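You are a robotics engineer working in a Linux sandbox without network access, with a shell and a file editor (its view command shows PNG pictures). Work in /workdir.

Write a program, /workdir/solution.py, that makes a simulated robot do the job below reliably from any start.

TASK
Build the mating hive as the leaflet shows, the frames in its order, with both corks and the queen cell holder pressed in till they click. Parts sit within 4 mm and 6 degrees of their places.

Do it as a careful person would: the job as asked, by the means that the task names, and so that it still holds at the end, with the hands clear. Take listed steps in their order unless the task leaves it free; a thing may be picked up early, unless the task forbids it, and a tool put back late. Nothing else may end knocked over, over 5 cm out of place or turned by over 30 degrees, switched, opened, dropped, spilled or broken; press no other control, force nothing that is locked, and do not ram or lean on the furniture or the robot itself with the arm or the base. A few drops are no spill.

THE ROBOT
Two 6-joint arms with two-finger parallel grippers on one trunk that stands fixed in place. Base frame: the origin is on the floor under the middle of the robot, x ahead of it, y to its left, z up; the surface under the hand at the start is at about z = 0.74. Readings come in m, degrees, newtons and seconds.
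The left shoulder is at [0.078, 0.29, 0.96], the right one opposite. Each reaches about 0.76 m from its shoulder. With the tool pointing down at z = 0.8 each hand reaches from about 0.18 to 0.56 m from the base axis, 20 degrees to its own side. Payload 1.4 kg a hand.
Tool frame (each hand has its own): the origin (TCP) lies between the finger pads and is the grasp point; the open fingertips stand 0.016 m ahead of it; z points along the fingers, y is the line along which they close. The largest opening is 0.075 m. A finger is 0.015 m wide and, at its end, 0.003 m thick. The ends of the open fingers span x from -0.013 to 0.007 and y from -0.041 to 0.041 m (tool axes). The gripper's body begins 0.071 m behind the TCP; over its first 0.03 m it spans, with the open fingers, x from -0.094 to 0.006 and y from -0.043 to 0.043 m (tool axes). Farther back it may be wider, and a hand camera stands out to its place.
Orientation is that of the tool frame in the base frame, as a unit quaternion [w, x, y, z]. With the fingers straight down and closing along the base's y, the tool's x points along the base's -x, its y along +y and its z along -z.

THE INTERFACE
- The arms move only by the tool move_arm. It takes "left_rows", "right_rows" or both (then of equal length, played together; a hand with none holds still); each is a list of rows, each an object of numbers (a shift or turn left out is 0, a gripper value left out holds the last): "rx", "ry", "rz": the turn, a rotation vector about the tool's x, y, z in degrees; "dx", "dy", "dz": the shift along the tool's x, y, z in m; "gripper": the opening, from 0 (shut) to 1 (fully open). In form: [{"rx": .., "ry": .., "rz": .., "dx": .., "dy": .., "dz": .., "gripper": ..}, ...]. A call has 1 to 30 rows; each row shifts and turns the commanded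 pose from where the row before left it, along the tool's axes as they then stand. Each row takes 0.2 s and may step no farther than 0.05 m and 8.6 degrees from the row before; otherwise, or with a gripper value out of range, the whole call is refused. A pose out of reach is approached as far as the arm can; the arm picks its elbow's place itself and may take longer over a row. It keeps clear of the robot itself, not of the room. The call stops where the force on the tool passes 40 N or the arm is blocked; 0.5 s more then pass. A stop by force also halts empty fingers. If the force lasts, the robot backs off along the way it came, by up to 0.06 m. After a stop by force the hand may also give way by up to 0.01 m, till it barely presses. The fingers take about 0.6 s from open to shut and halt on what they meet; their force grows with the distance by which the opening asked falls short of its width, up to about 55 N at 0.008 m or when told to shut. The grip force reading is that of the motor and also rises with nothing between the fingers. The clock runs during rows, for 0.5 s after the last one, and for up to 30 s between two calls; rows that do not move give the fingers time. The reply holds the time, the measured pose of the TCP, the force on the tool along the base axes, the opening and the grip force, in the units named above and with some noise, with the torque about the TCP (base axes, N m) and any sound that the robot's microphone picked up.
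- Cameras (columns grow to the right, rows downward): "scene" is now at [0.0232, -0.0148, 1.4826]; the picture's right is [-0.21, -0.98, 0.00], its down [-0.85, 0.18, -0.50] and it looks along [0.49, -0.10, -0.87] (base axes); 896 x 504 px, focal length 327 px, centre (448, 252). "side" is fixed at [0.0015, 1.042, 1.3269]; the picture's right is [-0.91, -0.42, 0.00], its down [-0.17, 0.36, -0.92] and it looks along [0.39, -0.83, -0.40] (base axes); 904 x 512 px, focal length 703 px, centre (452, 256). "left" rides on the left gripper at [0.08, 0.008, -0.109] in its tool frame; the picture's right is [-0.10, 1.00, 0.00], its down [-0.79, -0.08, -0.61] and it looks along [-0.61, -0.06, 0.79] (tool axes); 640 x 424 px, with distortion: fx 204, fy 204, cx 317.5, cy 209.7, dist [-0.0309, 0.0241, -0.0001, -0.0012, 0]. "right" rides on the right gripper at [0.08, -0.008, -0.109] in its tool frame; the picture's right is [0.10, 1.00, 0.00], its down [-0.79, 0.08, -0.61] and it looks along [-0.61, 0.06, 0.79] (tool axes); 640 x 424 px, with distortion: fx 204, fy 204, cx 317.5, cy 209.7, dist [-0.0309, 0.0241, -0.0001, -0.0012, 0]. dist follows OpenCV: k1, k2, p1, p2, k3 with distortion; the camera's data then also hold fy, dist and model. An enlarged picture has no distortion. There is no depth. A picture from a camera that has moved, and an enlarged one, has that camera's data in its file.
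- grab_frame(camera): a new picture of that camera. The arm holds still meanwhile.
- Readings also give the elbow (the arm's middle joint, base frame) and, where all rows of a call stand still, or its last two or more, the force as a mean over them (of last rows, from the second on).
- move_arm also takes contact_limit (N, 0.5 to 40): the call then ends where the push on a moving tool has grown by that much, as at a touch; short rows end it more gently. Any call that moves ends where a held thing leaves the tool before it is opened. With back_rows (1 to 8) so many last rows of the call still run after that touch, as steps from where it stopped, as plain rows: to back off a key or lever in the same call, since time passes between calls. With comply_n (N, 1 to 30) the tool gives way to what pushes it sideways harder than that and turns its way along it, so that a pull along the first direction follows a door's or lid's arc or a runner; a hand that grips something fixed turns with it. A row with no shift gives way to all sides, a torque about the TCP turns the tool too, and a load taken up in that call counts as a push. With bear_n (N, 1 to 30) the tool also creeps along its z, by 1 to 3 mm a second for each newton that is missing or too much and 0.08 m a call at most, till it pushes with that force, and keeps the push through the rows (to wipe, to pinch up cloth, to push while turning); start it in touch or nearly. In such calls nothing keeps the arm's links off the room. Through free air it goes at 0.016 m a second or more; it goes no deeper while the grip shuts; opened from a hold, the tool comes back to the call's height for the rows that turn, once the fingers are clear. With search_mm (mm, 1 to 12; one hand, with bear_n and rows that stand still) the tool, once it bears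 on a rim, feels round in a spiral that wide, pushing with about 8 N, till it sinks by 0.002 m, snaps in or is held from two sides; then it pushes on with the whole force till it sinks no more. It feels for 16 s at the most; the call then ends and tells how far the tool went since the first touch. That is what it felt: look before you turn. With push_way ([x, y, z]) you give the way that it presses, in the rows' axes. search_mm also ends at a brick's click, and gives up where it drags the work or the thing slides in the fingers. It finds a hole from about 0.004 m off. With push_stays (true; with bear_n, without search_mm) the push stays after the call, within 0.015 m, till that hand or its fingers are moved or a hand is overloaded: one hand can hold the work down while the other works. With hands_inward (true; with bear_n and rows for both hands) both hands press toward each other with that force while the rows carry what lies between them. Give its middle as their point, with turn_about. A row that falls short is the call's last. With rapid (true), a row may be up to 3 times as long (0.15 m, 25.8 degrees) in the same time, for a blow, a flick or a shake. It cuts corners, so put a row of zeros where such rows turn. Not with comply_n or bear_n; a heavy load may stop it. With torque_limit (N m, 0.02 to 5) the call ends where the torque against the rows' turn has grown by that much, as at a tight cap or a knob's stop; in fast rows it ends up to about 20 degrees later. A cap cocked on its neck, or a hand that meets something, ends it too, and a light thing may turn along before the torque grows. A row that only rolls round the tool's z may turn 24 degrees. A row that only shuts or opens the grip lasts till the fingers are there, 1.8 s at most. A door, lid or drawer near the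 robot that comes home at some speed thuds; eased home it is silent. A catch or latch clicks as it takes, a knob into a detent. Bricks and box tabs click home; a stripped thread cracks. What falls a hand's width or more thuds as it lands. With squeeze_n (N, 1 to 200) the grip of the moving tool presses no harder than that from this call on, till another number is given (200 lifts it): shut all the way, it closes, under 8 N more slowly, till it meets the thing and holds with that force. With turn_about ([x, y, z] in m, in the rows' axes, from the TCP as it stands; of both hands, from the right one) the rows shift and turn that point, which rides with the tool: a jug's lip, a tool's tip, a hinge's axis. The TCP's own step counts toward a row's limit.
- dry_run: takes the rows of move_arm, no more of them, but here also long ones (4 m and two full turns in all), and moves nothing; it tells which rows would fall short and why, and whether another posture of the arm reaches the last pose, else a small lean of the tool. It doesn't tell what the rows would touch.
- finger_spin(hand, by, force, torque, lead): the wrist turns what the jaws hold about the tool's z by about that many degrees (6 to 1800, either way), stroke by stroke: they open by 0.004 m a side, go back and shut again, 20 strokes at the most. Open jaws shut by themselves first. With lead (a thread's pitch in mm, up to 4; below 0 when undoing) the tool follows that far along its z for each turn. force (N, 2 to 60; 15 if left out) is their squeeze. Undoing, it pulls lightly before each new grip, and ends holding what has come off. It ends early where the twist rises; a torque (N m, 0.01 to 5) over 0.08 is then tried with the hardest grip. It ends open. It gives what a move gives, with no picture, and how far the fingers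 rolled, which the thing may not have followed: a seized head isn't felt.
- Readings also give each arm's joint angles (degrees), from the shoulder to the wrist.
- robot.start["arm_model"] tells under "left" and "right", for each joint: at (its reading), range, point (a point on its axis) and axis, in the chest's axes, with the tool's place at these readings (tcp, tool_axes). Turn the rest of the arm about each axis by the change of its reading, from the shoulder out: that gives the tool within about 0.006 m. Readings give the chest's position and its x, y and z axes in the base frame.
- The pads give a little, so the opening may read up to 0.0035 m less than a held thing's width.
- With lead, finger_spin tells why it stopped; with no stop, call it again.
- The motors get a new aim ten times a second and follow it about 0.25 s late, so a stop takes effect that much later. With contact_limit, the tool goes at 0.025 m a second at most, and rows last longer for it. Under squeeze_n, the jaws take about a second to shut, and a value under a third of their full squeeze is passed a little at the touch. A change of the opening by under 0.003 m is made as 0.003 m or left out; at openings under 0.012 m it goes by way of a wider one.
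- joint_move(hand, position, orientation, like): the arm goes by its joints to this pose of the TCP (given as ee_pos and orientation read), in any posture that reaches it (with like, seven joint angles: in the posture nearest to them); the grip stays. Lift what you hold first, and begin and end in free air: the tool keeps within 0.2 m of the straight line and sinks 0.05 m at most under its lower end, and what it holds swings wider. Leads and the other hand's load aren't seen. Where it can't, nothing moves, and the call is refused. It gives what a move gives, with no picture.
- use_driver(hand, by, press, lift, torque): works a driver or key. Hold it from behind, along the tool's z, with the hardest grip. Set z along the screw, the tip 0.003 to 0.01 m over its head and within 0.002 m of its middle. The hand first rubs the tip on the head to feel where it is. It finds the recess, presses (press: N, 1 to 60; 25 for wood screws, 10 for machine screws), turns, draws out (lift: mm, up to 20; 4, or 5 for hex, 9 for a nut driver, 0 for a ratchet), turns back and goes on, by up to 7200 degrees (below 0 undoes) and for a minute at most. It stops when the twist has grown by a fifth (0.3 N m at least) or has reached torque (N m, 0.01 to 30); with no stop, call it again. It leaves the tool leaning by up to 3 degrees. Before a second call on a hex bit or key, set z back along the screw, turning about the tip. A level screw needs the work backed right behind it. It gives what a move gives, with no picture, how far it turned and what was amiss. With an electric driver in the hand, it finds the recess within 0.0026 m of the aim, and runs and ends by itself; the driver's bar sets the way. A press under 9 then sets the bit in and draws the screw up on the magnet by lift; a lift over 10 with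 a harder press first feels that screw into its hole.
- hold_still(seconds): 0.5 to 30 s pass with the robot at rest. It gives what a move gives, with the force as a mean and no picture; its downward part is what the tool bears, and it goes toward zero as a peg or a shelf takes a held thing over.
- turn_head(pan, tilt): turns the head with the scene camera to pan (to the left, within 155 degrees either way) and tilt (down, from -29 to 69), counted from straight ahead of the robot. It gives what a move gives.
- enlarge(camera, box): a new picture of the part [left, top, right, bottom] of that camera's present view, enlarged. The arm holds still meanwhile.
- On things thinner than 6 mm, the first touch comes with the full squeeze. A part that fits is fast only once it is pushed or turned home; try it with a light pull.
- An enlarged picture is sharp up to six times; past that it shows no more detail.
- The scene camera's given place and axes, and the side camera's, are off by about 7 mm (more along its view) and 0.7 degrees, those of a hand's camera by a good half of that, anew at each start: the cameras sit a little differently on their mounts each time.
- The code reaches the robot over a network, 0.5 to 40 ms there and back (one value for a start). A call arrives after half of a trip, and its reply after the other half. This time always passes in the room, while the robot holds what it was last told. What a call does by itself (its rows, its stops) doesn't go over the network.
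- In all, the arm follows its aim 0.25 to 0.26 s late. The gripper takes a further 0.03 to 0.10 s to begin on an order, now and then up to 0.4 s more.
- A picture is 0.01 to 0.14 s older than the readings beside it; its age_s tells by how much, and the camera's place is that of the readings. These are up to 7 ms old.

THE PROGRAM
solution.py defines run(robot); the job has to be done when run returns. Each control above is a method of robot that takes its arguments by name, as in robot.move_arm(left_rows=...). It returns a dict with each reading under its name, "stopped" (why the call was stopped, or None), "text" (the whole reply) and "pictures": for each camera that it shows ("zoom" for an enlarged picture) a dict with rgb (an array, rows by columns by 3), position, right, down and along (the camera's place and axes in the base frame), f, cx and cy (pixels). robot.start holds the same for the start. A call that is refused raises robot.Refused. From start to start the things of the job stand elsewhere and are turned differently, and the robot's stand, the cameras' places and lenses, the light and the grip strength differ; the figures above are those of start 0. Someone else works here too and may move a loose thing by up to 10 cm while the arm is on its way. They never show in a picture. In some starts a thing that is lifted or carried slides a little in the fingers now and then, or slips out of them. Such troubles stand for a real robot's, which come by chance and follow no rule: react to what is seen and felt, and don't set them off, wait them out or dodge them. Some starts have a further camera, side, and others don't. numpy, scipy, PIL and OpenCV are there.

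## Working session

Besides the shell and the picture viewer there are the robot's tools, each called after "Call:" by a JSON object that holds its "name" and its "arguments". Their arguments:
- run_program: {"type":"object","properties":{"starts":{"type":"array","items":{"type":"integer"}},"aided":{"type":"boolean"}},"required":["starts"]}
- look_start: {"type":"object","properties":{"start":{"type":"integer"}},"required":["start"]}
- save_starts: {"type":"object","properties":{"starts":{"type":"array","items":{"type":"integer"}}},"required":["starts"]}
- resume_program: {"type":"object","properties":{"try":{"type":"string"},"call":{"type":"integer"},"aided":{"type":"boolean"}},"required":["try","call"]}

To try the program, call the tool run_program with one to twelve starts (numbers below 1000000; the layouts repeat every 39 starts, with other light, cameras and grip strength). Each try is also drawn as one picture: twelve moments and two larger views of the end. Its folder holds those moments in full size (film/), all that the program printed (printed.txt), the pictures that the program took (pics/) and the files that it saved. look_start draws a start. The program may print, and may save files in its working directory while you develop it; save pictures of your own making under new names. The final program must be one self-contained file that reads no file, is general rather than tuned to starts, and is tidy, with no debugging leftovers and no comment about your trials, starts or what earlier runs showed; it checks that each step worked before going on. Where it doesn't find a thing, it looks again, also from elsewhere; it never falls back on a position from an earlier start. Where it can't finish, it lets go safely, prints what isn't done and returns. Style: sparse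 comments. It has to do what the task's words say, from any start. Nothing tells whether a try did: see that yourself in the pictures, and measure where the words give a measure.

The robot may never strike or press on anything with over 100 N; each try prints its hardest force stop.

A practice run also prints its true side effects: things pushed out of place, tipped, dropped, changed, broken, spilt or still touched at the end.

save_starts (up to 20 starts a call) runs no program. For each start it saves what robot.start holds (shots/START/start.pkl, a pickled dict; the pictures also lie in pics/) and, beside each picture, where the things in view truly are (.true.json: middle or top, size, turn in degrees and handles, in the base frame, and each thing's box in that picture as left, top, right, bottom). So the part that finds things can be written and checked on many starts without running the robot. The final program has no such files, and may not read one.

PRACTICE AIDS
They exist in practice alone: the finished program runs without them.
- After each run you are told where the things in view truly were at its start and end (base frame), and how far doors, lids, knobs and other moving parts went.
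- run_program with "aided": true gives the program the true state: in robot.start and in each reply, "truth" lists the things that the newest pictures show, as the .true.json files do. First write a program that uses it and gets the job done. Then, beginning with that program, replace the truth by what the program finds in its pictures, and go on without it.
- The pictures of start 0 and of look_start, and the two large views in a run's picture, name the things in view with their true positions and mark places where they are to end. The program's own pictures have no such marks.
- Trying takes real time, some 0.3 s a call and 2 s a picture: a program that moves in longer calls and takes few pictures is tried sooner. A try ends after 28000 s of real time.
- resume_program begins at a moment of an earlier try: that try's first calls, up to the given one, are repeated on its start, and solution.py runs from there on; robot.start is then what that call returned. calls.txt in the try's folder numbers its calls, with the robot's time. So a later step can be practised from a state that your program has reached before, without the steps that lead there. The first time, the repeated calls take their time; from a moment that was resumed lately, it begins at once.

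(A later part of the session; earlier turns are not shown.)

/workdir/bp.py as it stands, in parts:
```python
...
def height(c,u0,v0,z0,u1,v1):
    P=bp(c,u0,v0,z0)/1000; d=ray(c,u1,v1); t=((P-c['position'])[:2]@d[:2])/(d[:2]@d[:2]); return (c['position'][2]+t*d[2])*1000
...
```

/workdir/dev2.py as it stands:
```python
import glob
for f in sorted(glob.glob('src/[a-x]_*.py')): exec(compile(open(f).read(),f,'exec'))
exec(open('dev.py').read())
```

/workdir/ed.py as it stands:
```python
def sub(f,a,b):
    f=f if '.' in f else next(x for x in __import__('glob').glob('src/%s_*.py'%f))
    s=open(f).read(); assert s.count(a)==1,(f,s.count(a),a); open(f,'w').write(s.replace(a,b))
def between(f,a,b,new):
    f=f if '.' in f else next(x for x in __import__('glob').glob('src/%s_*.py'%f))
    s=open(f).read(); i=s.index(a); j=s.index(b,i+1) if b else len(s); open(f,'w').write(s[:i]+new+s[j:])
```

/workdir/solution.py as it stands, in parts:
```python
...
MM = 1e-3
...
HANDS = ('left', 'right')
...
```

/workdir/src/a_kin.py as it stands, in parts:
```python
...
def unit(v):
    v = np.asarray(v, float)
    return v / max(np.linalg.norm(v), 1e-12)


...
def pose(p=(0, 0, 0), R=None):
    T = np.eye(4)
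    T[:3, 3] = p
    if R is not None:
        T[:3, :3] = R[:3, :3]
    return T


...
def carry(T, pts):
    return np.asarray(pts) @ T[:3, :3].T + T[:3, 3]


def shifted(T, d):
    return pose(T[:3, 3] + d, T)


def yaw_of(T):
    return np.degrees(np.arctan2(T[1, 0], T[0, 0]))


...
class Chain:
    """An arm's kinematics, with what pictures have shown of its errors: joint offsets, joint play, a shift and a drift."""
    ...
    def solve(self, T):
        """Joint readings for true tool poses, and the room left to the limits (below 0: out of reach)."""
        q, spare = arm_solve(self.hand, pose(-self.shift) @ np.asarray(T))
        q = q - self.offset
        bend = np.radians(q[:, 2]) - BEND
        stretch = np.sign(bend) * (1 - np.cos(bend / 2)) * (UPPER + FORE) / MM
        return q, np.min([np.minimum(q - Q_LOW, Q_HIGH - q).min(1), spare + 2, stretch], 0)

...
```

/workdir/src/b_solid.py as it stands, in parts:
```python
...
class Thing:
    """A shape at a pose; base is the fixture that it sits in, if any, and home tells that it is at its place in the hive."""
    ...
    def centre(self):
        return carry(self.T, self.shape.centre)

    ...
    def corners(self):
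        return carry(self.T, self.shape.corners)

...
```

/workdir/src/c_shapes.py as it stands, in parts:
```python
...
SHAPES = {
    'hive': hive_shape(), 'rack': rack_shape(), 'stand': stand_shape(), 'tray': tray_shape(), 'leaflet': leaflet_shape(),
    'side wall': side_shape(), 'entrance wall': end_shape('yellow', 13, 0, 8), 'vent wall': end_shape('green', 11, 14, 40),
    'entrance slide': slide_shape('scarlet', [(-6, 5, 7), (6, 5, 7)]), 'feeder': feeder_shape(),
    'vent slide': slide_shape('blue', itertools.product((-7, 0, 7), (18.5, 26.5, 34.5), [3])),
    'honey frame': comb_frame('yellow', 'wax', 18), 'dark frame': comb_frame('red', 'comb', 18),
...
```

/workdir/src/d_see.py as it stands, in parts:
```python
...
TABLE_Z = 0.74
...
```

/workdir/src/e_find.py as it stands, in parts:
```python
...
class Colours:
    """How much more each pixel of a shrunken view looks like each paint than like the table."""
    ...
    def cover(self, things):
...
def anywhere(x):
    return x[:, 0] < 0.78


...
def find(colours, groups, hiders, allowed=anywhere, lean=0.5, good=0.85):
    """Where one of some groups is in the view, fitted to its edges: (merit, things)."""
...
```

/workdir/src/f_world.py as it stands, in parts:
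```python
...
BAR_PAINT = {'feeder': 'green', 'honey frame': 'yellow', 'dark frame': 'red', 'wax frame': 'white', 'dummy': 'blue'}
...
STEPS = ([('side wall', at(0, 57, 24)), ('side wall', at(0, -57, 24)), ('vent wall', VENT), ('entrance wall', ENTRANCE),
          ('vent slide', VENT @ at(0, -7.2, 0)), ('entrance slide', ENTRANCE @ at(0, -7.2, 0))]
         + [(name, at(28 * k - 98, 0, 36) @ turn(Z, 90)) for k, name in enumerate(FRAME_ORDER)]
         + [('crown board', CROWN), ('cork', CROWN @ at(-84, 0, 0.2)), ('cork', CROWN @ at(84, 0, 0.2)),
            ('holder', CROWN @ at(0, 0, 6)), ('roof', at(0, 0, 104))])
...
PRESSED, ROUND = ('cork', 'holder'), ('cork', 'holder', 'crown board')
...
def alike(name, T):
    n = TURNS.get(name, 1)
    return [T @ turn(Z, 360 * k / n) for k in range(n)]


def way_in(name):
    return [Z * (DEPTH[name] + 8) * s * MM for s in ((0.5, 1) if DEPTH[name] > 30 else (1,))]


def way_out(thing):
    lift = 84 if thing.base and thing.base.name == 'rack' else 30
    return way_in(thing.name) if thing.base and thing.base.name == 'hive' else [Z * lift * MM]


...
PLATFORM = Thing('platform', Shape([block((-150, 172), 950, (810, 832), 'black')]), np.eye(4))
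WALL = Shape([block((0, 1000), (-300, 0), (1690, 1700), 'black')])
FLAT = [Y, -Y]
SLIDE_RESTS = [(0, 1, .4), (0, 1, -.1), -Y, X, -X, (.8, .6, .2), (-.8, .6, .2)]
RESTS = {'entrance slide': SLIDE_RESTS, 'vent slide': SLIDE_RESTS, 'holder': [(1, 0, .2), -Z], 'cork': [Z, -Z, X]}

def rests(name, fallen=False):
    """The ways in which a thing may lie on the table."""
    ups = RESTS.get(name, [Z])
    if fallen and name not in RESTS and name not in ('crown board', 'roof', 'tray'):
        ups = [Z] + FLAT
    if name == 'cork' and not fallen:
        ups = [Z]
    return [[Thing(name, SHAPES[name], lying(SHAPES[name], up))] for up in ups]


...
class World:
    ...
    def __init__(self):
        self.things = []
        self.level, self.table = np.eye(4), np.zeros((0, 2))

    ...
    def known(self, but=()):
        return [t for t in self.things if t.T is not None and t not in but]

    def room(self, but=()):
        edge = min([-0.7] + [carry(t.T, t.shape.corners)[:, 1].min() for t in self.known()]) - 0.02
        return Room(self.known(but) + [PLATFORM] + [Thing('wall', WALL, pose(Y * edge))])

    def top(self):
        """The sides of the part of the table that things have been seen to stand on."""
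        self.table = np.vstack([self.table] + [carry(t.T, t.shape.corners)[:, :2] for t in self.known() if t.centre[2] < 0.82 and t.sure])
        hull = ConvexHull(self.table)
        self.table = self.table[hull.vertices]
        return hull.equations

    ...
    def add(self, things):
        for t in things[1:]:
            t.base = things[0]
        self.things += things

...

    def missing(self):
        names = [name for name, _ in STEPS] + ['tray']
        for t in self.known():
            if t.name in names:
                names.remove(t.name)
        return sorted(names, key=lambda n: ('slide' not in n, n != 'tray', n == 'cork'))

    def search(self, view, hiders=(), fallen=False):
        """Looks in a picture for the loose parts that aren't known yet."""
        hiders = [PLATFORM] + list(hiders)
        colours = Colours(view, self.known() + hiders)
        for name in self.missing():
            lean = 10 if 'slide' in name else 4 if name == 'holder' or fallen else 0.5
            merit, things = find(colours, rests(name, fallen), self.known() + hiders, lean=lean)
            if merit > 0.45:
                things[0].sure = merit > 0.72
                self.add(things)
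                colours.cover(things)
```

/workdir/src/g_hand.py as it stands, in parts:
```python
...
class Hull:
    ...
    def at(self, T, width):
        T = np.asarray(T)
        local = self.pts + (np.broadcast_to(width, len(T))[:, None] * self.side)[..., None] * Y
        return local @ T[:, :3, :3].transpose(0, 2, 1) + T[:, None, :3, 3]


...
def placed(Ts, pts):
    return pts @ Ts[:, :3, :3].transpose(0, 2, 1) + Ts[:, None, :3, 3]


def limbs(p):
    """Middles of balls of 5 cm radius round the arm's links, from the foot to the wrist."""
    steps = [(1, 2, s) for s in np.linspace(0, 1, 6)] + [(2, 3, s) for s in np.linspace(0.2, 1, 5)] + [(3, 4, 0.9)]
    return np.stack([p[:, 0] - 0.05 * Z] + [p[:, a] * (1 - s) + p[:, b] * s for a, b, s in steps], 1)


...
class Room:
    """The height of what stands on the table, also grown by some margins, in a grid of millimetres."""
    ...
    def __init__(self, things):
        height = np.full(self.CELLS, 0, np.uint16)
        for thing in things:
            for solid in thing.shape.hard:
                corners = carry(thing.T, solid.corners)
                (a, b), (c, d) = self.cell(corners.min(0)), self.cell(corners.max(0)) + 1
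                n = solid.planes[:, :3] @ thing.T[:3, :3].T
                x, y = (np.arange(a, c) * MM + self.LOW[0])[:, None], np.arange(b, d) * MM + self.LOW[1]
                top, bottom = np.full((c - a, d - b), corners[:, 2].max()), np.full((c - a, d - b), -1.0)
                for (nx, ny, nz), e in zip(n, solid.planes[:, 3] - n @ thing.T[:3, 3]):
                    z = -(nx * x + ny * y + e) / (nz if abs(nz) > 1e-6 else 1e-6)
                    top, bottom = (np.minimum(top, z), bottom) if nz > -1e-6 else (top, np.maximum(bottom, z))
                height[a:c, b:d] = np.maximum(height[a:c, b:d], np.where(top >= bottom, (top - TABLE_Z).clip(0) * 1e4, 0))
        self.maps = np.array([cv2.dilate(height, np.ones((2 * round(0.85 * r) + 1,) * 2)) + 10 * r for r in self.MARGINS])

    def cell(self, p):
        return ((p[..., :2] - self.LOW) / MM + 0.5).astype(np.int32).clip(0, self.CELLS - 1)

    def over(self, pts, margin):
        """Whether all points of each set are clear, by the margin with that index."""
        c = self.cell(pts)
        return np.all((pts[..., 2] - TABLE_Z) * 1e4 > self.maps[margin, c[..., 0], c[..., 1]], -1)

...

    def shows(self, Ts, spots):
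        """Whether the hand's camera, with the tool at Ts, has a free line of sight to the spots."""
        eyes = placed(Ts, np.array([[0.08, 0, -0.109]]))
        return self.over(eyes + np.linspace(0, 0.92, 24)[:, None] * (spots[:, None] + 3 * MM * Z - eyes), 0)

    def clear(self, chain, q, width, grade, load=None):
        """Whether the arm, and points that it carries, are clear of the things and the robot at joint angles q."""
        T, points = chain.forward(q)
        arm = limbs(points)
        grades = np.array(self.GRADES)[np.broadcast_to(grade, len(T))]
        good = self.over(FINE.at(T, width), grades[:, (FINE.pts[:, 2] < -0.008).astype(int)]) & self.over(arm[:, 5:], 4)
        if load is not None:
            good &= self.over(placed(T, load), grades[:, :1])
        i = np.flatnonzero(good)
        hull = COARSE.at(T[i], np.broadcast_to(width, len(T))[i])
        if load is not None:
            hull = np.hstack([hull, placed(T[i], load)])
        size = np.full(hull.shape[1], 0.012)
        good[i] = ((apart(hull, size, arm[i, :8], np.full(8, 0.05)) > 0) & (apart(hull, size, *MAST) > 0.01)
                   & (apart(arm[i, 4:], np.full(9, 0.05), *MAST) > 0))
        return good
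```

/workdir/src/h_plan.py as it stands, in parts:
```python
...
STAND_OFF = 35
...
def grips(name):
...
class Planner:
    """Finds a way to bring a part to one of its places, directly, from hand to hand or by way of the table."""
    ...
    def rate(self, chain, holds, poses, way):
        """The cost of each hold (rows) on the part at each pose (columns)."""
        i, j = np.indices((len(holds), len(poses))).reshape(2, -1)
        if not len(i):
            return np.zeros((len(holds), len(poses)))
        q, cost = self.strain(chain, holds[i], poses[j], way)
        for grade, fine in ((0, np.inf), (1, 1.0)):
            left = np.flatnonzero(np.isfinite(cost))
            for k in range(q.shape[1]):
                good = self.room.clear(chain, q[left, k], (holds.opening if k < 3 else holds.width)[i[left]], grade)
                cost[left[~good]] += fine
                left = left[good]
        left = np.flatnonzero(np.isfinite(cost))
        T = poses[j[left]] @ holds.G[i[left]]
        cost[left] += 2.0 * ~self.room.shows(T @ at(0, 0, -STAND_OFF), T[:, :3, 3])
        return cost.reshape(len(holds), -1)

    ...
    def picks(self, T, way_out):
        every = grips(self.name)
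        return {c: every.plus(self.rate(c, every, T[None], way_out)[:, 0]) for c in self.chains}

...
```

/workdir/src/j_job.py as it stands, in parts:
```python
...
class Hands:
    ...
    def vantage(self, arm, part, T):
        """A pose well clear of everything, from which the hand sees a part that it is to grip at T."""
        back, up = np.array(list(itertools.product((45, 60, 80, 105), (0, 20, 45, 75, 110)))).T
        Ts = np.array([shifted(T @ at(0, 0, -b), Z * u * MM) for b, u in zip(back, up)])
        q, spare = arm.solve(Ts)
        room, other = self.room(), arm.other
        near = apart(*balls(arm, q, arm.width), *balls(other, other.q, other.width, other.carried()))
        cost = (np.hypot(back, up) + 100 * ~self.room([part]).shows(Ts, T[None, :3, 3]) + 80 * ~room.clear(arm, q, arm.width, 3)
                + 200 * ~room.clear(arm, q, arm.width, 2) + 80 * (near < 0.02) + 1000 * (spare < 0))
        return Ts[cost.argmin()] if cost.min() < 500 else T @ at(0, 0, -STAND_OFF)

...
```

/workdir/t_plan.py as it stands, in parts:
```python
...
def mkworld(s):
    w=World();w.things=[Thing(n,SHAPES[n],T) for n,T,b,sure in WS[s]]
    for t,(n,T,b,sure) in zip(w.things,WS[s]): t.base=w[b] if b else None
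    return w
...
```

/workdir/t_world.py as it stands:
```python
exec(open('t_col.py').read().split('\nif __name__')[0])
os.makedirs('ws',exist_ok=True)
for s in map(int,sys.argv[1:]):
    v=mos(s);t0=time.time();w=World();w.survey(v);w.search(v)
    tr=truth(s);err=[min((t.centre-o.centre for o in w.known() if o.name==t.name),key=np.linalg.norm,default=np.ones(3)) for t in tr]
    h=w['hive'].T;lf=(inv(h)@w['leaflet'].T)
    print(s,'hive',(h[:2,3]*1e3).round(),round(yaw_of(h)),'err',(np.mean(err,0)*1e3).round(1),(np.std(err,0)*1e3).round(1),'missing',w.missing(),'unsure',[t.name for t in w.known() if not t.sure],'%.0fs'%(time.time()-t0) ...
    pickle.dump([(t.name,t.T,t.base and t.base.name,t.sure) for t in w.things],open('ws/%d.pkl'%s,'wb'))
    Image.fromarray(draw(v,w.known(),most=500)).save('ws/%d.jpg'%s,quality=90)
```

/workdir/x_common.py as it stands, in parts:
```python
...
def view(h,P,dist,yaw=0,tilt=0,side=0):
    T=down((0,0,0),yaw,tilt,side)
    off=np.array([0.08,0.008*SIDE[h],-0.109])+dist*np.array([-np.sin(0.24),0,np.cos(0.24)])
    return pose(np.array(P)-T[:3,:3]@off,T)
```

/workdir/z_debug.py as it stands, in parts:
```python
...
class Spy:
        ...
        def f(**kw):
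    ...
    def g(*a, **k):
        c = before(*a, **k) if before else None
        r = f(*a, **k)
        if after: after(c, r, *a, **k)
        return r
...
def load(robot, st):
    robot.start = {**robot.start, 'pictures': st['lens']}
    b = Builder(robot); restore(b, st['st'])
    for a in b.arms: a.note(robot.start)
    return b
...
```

View /workdir/v/m.png

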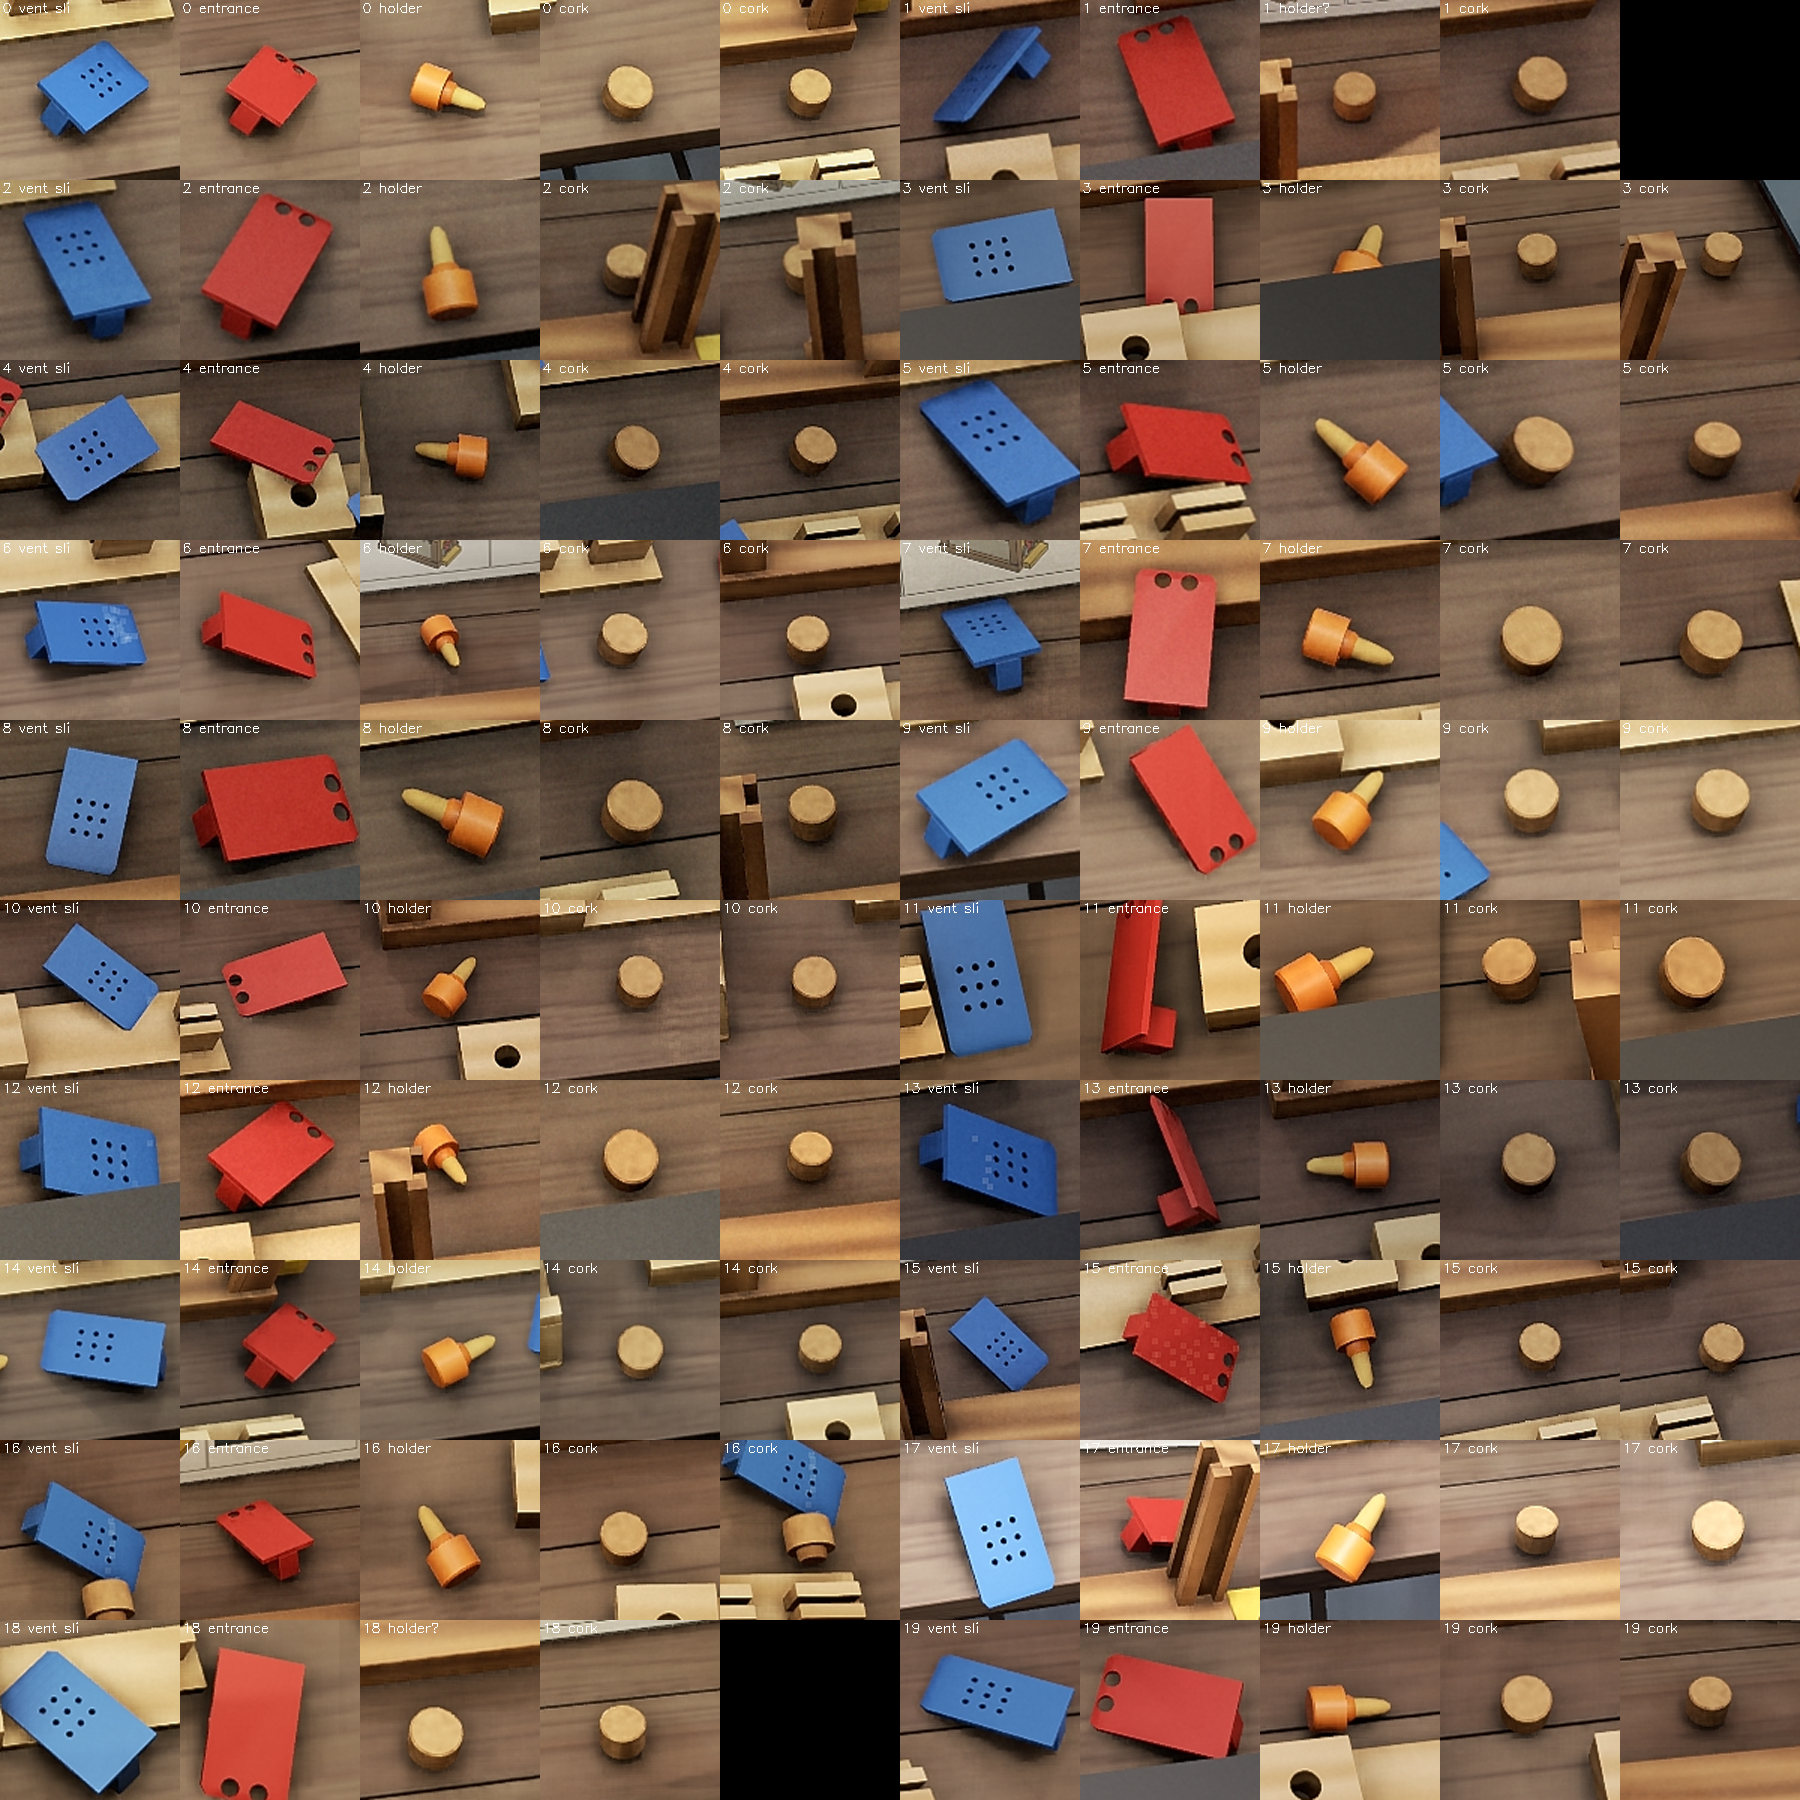

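```bash
cd /workdir && cat > t_roof.py <<'EOF'
exec(open('t_plan.py').read().split("if __name__")[0])
for s in range(20):
    w=mkworld(s);chains=[Chain(h) for h in HANDS];hive=w['hive']
    for name,P in STEPS:
        c=[t for t in w.things if t.name==name and not t.home]
        if not c: continue
        p=c[0]
        if name=='roof' or name=='vent wall' and s in(0,6,9,17):
            pl=Planner(chains,w.room([p]),name,alike(name,hive.T@P),way_in(name),w.top());st=pl.picks(p.T,way_out(p));g=grips(name)
            def spare(Ts,way): return max(np.min([c.solve(pose(d)@T@g.G)[1] for d in [0*Z]+way],0)[(T@g.G)[:,2,2]<-0.5].max() for c in chains for T in Ts)
            print(s,name,'hive',(hive.T[:2,3]*1e3).round(),'part',(p.centre[:2]*1e3).round(),round(yaw_of(p.T)),'picks',[len(h) for h in st.values()],'%.1f'%min([h.cost[0] for h in st.values() if len(h)],default=99),'spare %.0f'%spare([p.T],way_out(p)),'ends',[int(np.isfinite(pl.rate(c,g,pl.places,pl.way_in).min(1)).sum()) for c in chains],'spare %.0f'%spare(pl.places,pl.way_in),flush=True)
        p.T=hive.T@P;p.base=hive;p.home=True
EOF
python3 t_roof.py | sed -E 's/\. / /g; s/ +/ /g; s/\.\]/]/g'
```

```text
0 vent wall hive [ 539 -133] part [564 219] -88 picks [127, 0] 0.5 spare 25 ends [10, 13] spare 61
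0 roof hive [ 539 -133] part [ 574 -539] 90 picks [0, 37] 1.0 spare 30 ends [32, 54] spare 19
1 roof hive [ 439 -180] part [ 533 -567] -30 picks [0, 43] 0.8 spare 77 ends [44, 196] spare 36
2 roof hive [ 492 -142] part [ 639 -536] 137 picks [0, 25] 1.2 spare 69 ends [36, 184] spare 29
3 roof hive [ 446 -146] part [ 542 -494] 6 picks [0, 50] 0.6 spare 68 ends [52, 202] spare 45
4 roof hive [ 441 -251] part [ 609 -595] -23 picks [0, 27] 1.2 spare 73 ends [32, 176] spare 41
5 roof hive [ 493 -284] part [ 659 -717] 49 picks [0, 0] 99.0 spare -191 ends [14, 112] spare 12
6 vent wall hive [ 573 -192] part [567 177] -102 picks [0, 0] 99.0 spare 25 ends [3, 13] spare 66
6 roof hive [ 573 -192] part [ 617 -569] 88 picks [0, 0] 99.0 spare -22 ends [6, 0] spare -6
7 roof hive [ 490 -145] part [ 554 -524] -96 picks [0, 46] 0.8 spare 24 ends [36, 188] spare 30
8 roof hive [ 440 -136] part [ 509 -487] 103 picks [0, 65] 0.6 spare 51 ends [56, 202] spare 46
9 vent wall hive [ 604 -188] part [576 155] -81 picks [116, 0] 0.4 spare 41 ends [2, 11] spare 68
9 roof hive [ 604 -188] part [ 714 -566] 95 picks [0, 0] 99.0 spare -90 ends [0, 0] spare -35
10 roof hive [ 535 -195] part [ 528 -581] 89 picks [0, 59] 0.8 spare 44 ends [14, 32] spare 14
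11 roof hive [445 -88] part [ 513 -446] 86 picks [0, 131] 0.0 spare 40 ends [72, 208] spare 45
12 roof hive [ 439 -137] part [ 462 -475] -88 picks [0, 113] 0.0 spare 47 ends [56, 202] spare 45
13 roof hive [ 441 -236] part [ 467 -602] -90 picks [0, 52] 0.6 spare 52 ends [32, 176] spare 49
14 roof hive [ 476 -205] part [ 594 -582] -70 picks [0, 18] 1.2 spare 54 ends [32, 184] spare 25
15 roof hive [437 -80] part [ 564 -437] 69 picks [0, 17] 5.3 spare 10 ends [76, 210] spare 47
16 roof hive [ 435 -144] part [ 557 -493] -159 picks [0, 45] 0.8 spare 58 ends [56, 202] spare 46
17 vent wall hive [ 542 -181] part [541 162] -80 picks [207, 0] 0.1 spare 46 ends [7, 17] spare 65
17 roof hive [ 542 -181] part [ 574 -531] -95 picks [0, 0] 99.0 spare 0 ends [14, 24] spare 11
18 roof hive [ 443 -142] part [ 500 -494] 98 picks [0, 80] 0.3 spare 49 ends [56, 202] spare 44
19 roof hive [ 431 -252] part [ 566 -630] -71 picks [0, 23] 1.2 spare 57 ends [32, 178] spare 25
```

```bash
cd /workdir && python3 - <<'EOF'
from ed import *
# ---- Room
sub('g',"        self.maps = np.array(","        self.height = height\n        self.maps = np.array(")
between('g',"    def shows(self","    def clear(self",'''    def shows(self, eyes, spots):
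        """Whether the lines of sight from eyes to spots are free."""
        way = eyes - spots
        way = way * np.minimum(1, 0.16 / way[..., 2:].clip(MM))
        return self.over((spots + 3 * MM * Z)[..., None, :] + way[..., None, :] * np.linspace(0.07, 1, 24)[:, None], 0)

    def settled(self, thing, eye):
        """The thing's lowest pose along the line of sight that is free of the table and of low things."""
        shifts = np.outer(np.arange(-15, 16) * MM, unit(eye - thing.centre))
        pts = carry(thing.T, thing.shape.pts) + shifts[:, None]
        ground = np.min([self.height[tuple(self.cell(pts + d).T)].T for d in 2 * MM * np.array([X, -X, Y, -Y])], 0) * 1e-4
        free = np.all(pts[..., 2] > TABLE_Z - 0.4 * MM + np.where(ground < 0.035, ground, 0), 1)
        return shifted(thing.T, shifts[free.argmax()]) if free.any() else thing.T

''')
sub('g',"def limbs(p):","def eyes_of(Ts):\n    return placed(Ts, np.array([[0.08, 0, -0.109]]))[:, 0]\n\n\ndef limbs(p):")
sub('h',"self.room.shows(T @ at(0, 0, -STAND_OFF), T[:, :3, 3])","self.room.shows(eyes_of(T @ at(0, 0, -STAND_OFF)), T[:, :3, 3])")
sub('j',"shows(Ts, T[None, :3, 3])","shows(eyes_of(Ts), T[:3, 3])")
# ---- World
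sub('f','''    if fallen and name not in RESTS and name not in ('crown board', 'roof', 'tray'):
        ups = [Z] + FLAT
    if name == 'cork' and not fallen:
        ups = [Z]
''','''    if fallen and ('wall' in name or name in BAR_PAINT):
        ups = [Z] + FLAT
''')
sub('f',"'holder': [(1, 0, .2), -Z], 'cork': [Z, -Z, X]}","'holder': [(1, 0, .2)], 'cork': [Z, X]}")
sub('f',"        ups = [Z] + FLAT\n","        ups = [Z] + FLAT\n    if fallen and name in PRESSED:\n        ups = ups + [-Z]\n")
between('f',"    def room(self","    def top(self",'''    def room(self, but=(), step=None):
        """The room as it is, or as it will be when the step with that part's name begins."""
        things = self.known(but)
        if step is not None:
            done = list(itertools.takewhile(lambda s: s[0] != step, STEPS))
            things = [t for t in things if t.name not in dict(done)] + [Thing(n, SHAPES[n], self['hive'].T @ T) for n, T in done]
        edge = min([-0.7] + [t.corners[:, 1].min() for t in self.known()]) - 0.02
        return Room(things + [PLATFORM] + [Thing('wall', WALL, pose(Y * edge))])

''')
sub('f',"[carry(t.T, t.shape.corners)[:, :2] for t in self.known() if t.centre[2] < 0.82 and t.sure]","[t.corners[:, :2] for t in self.known() if t.centre[2] < 0.82 and t.sure]")
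between('f',"    def missing(self",None,'''    def missing(self):
        names = [name for name, _ in STEPS] + ['tray']
        for t in self.known():
            if t.name in names:
                names.remove(t.name)
        return names

    def search(self, view, hiders=(), fallen=False):
        """Looks in a picture for the loose parts that aren't known yet, and takes the plainest first."""
        hiders = [PLATFORM] + list(hiders)
        colours = Colours(view, self.known() + hiders)
        ghosts = np.array(self.ghosts + [np.zeros(3)])[:, :2]
        found = {}

        def allowed(x):
            return anywhere(x) & (np.linalg.norm(x[:, None, :2] - ghosts, axis=2).min(1) > 0.012)

        while self.missing():
            for name in self.missing():
                if name not in found:
                    lean = 10 if 'slide' in name else 0.5 if name == 'tray' else 4 if name in PRESSED or fallen else 0.5
                    found[name] = find(colours, rests(name, fallen), self.known() + hiders, allowed, lean)
            merit, things = found.pop(max(self.missing(), key=lambda n: found[n][0]))
            if merit < 0.5:
                break
            thing = things[0]
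            thing.sure, thing.T = merit > 0.72, Room(self.known()).settled(thing, view.T[:3, 3])
            self.add(things)
            colours.cover(things)
            found = {n: f for n, f in found.items() if f[1] is None
                     or np.linalg.norm(f[1][0].centre - thing.centre) > thing.shape.radius + f[1][0].shape.radius}

    def nooks(self, eye):
        """Spots on the table where a part may lie, those that can't be seen from eye first."""
        spots = np.array(list(itertools.product(np.arange(0.18, 0.76, 0.016), np.arange(-0.8, 0.5, 0.016), [TABLE_Z + 0.008])))
        top, room = self.top(), self.room()
        spots = spots[np.all(spots[:, :2] @ top[:, :2].T + top[:, 2] < 0.06, 1) & room.over(spots[:, None], 1)]
        return spots, np.where(room.shows(eye, spots + 0.006 * unit(eye - spots.mean(0)) * (-1, -1, 0)), 0.02, 1)
''')
sub('f',"        self.things = []\n","        self.things, self.ghosts = [], []\n")
EOF
export OMP_NUM_THREADS=1 OPENBLAS_NUM_THREADS=1; python3 t_world.py 0 1 2 3 4 5 6 7 8 9 > v/p1.txt 2>&1 & python3 t_world.py 10 11 12 13 14 15 16 17 18 19 > v/p2.txt 2>&1; wait; cat v/p1.txt v/p2.txt | sed -E 's/err .*missing/missing/'
cat > t_slide.py <<'EOF'
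exec(open('t_plan.py').read().split("if __name__")[0])
for s in range(20):
    w=mkworld(s);d={t['name']:t for t in json.load(open('shots/%d/pics/000_scene.true.json'%s))['things']}
    print(s,[(round(w[n].centre[2]*1e3-d[n]['centre'][2]*1e3),w[n].T[2,:3].round(1).tolist()) for n in ('vent slide','entrance slide') if n in d],[t.T[2,2].round(1).item() for t in w.things if t.name in PRESSED])
EOF
python3 t_slide.py
```

```text
0 hive [ 539. -133.] -90 missing [] unsure [] 9s
1 hive [ 439. -180.] -90 missing [] unsure ['holder'] 12s
2 hive [ 492. -142.] -90 missing [] unsure [] 12s
3 hive [ 446. -146.] -90 missing [] unsure [] 11s
4 hive [ 441. -251.] -91 missing [] unsure [] 10s
5 hive [ 493. -284.] -89 missing [] unsure [] 11s
6 hive [ 573. -192.] -90 missing [] unsure [] 20s
7 hive [ 490. -145.] -90 missing [] unsure [] 9s
8 hive [ 440. -136.] -89 missing [] unsure [] 9s
9 hive [ 604. -188.] -90 missing [] unsure [] 11s
10 hive [ 535. -194.] -91 missing [] unsure [] 9s
11 hive [446. -88.] -90 missing [] unsure [] 9s
12 hive [ 440. -137.] -90 missing [] unsure [] 11s
13 hive [ 441. -236.] -89 missing [] unsure [] 12s
14 hive [ 477. -205.] -90 missing [] unsure [] 12s
15 hive [437. -80.] -89 missing [] unsure [] 8s
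16 hive [ 435. -144.] -90 missing [] unsure [] 27s
17 hive [ 542. -181.] -89 missing [] unsure [] 10s
18 hive [ 443. -142.] -90 missing ['holder'] unsure [] 15s
19 hive [ 431. -251.] -91 missing [] unsure [] 9s
0 [(1, [-0.0, 0.9, 0.4]), (2, [-0.0, 0.9, 0.4])] [0.2, 1.0, 1.0]
1 [(1, [-0.8, 0.5, 0.0]), (2, [0.0, 0.9, 0.4])] [1.0, 1.0, 0.2]
2 [(2, [0.0, 0.9, 0.4]), (2, [-0.0, 0.9, 0.4])] [0.0, 1.0, 1.0]
3 [(0, [-0.0, 0.9, 0.3]), (2, [0.0, 0.9, 0.4])] [0.1, 1.0, 1.0]
4 [(-9, [0.1, 1.0, -0.0]), (-1, [0.2, 1.0, -0.2])] [1.0, 1.0, 0.1]
5 [(2, [0.0, 0.9, 0.4]), (2, [-0.0, 0.9, 0.4])] [1.0, 0.1, 1.0]
6 [(2, [-0.0, 0.9, 0.4]), (3, [0.0, 0.9, 0.4])] [1.0, 1.0, 0.1]
7 [(7, [0.0, 0.9, 0.4]), (1, [-0.0, 1.0, -0.1])] [1.0, 0.1, 1.0]
8 [(0, [0.0, 0.9, 0.3]), (1, [-0.0, 0.9, 0.4])] [0.1, 1.0, 1.0]
9 [(2, [-0.0, 0.9, 0.4]), (1, [-0.0, 0.9, 0.3])] [0.0, 1.0, 1.0]
10 [(0, [-0.0, 1.0, 0.2]), (1, [-0.0, 0.9, 0.4])] [0.1, 1.0, 1.0]
11 [(1, [0.0, 0.9, 0.4]), (1, [0.8, 0.5, -0.0])] [0.0, 1.0, 1.0]
12 [(2, [0.0, 0.9, 0.4]), (2, [-0.0, 0.9, 0.4])] [1.0, 0.1, 1.0]
13 [(2, [-0.0, 0.9, 0.4]), (3, [-0.8, 0.5, 0.1])] [1.0, 0.1, 1.0]
14 [(1, [0.0, 0.9, 0.4]), (2, [-0.0, 0.9, 0.4])] [0.0, 1.0, 1.0]
15 [(2, [0.0, 0.9, 0.4]), (1, [-0.0, 0.9, 0.5])] [0.2, 1.0, 1.0]
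16 [(2, [-0.0, 0.9, 0.4]), (2, [0.0, 0.9, 0.4])] [0.0, 1.0, 1.0]
17 [(1, [0.0, 0.9, 0.4]), (1, [-0.0, 0.9, 0.4])] [0.0, 1.0, 1.0]
18 [(2, [-0.0, 1.0, 0.2]), (1, [-0.0, 0.9, 0.4])] [1.0, 1.0]
19 [(1, [0.0, 0.9, 0.4]), (2, [0.0, 0.9, 0.4])] [1.0, 0.0, 1.0]
```

```bash
cd /workdir; ls; wc -l src/*.py; ls runs
```

```text
b0.pkl
b1.pkl
bp.py
build.py
dev.py
dev2.py
dims.py
ed.py
kv.pkl
lg.sh
mont.py
pics
runs
shots
solution.py
src
src_old
start0
t_b2.py
t_bench.py
t_bundle.py
t_col.py
t_col2.py
t_dbg.py
t_dbg2.py
t_dim.py
t_dry.py
t_find.py
t_fing.py
t_fing2.py
t_fitdim.py
t_grip.py
t_hole.py
t_kin.py
t_log.py
t_look.py
t_mos.py
t_odds.py
t_plan.py
t_plat.py
t_rack.py
t_roof.py
t_slide.py
t_small.py
t_tmp.py
t_world.py
t_zoom.py
v
w0.pkl
worlds.pkl
ws
x1.py
x2.py
x3.py
x4.py
x5.py
x_common.py
x_survey.py
z_debug.py
  204 src/a_kin.py
  125 src/b_solid.py
  121 src/c_shapes.py
  293 src/d_see.py
  170 src/e_find.py
  231 src/f_world.py
  149 src/g_hand.py
  240 src/h_plan.py
  175 src/i_arm.py
  266 src/j_job.py
   95 src/k_build.py
 2069 total
002_start0
003_start0
004_start0
005_start0
006_start1
006_start4
006_start5
006_start7
006_start8
006_start9
007_start0
007_start1
007_start2
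007_start3
007_start4
007_start5
007_start6
007_start7
007_start8
007_start9
008_start0
008_start3
009_start0
010_start3
011_start0
011_start1
011_start8
012_start0
012_start1
012_start8
013_start10
013_start11
013_start12
013_start13
013_start14
013_start15
013_start16
013_start17
013_start18
013_start19
```

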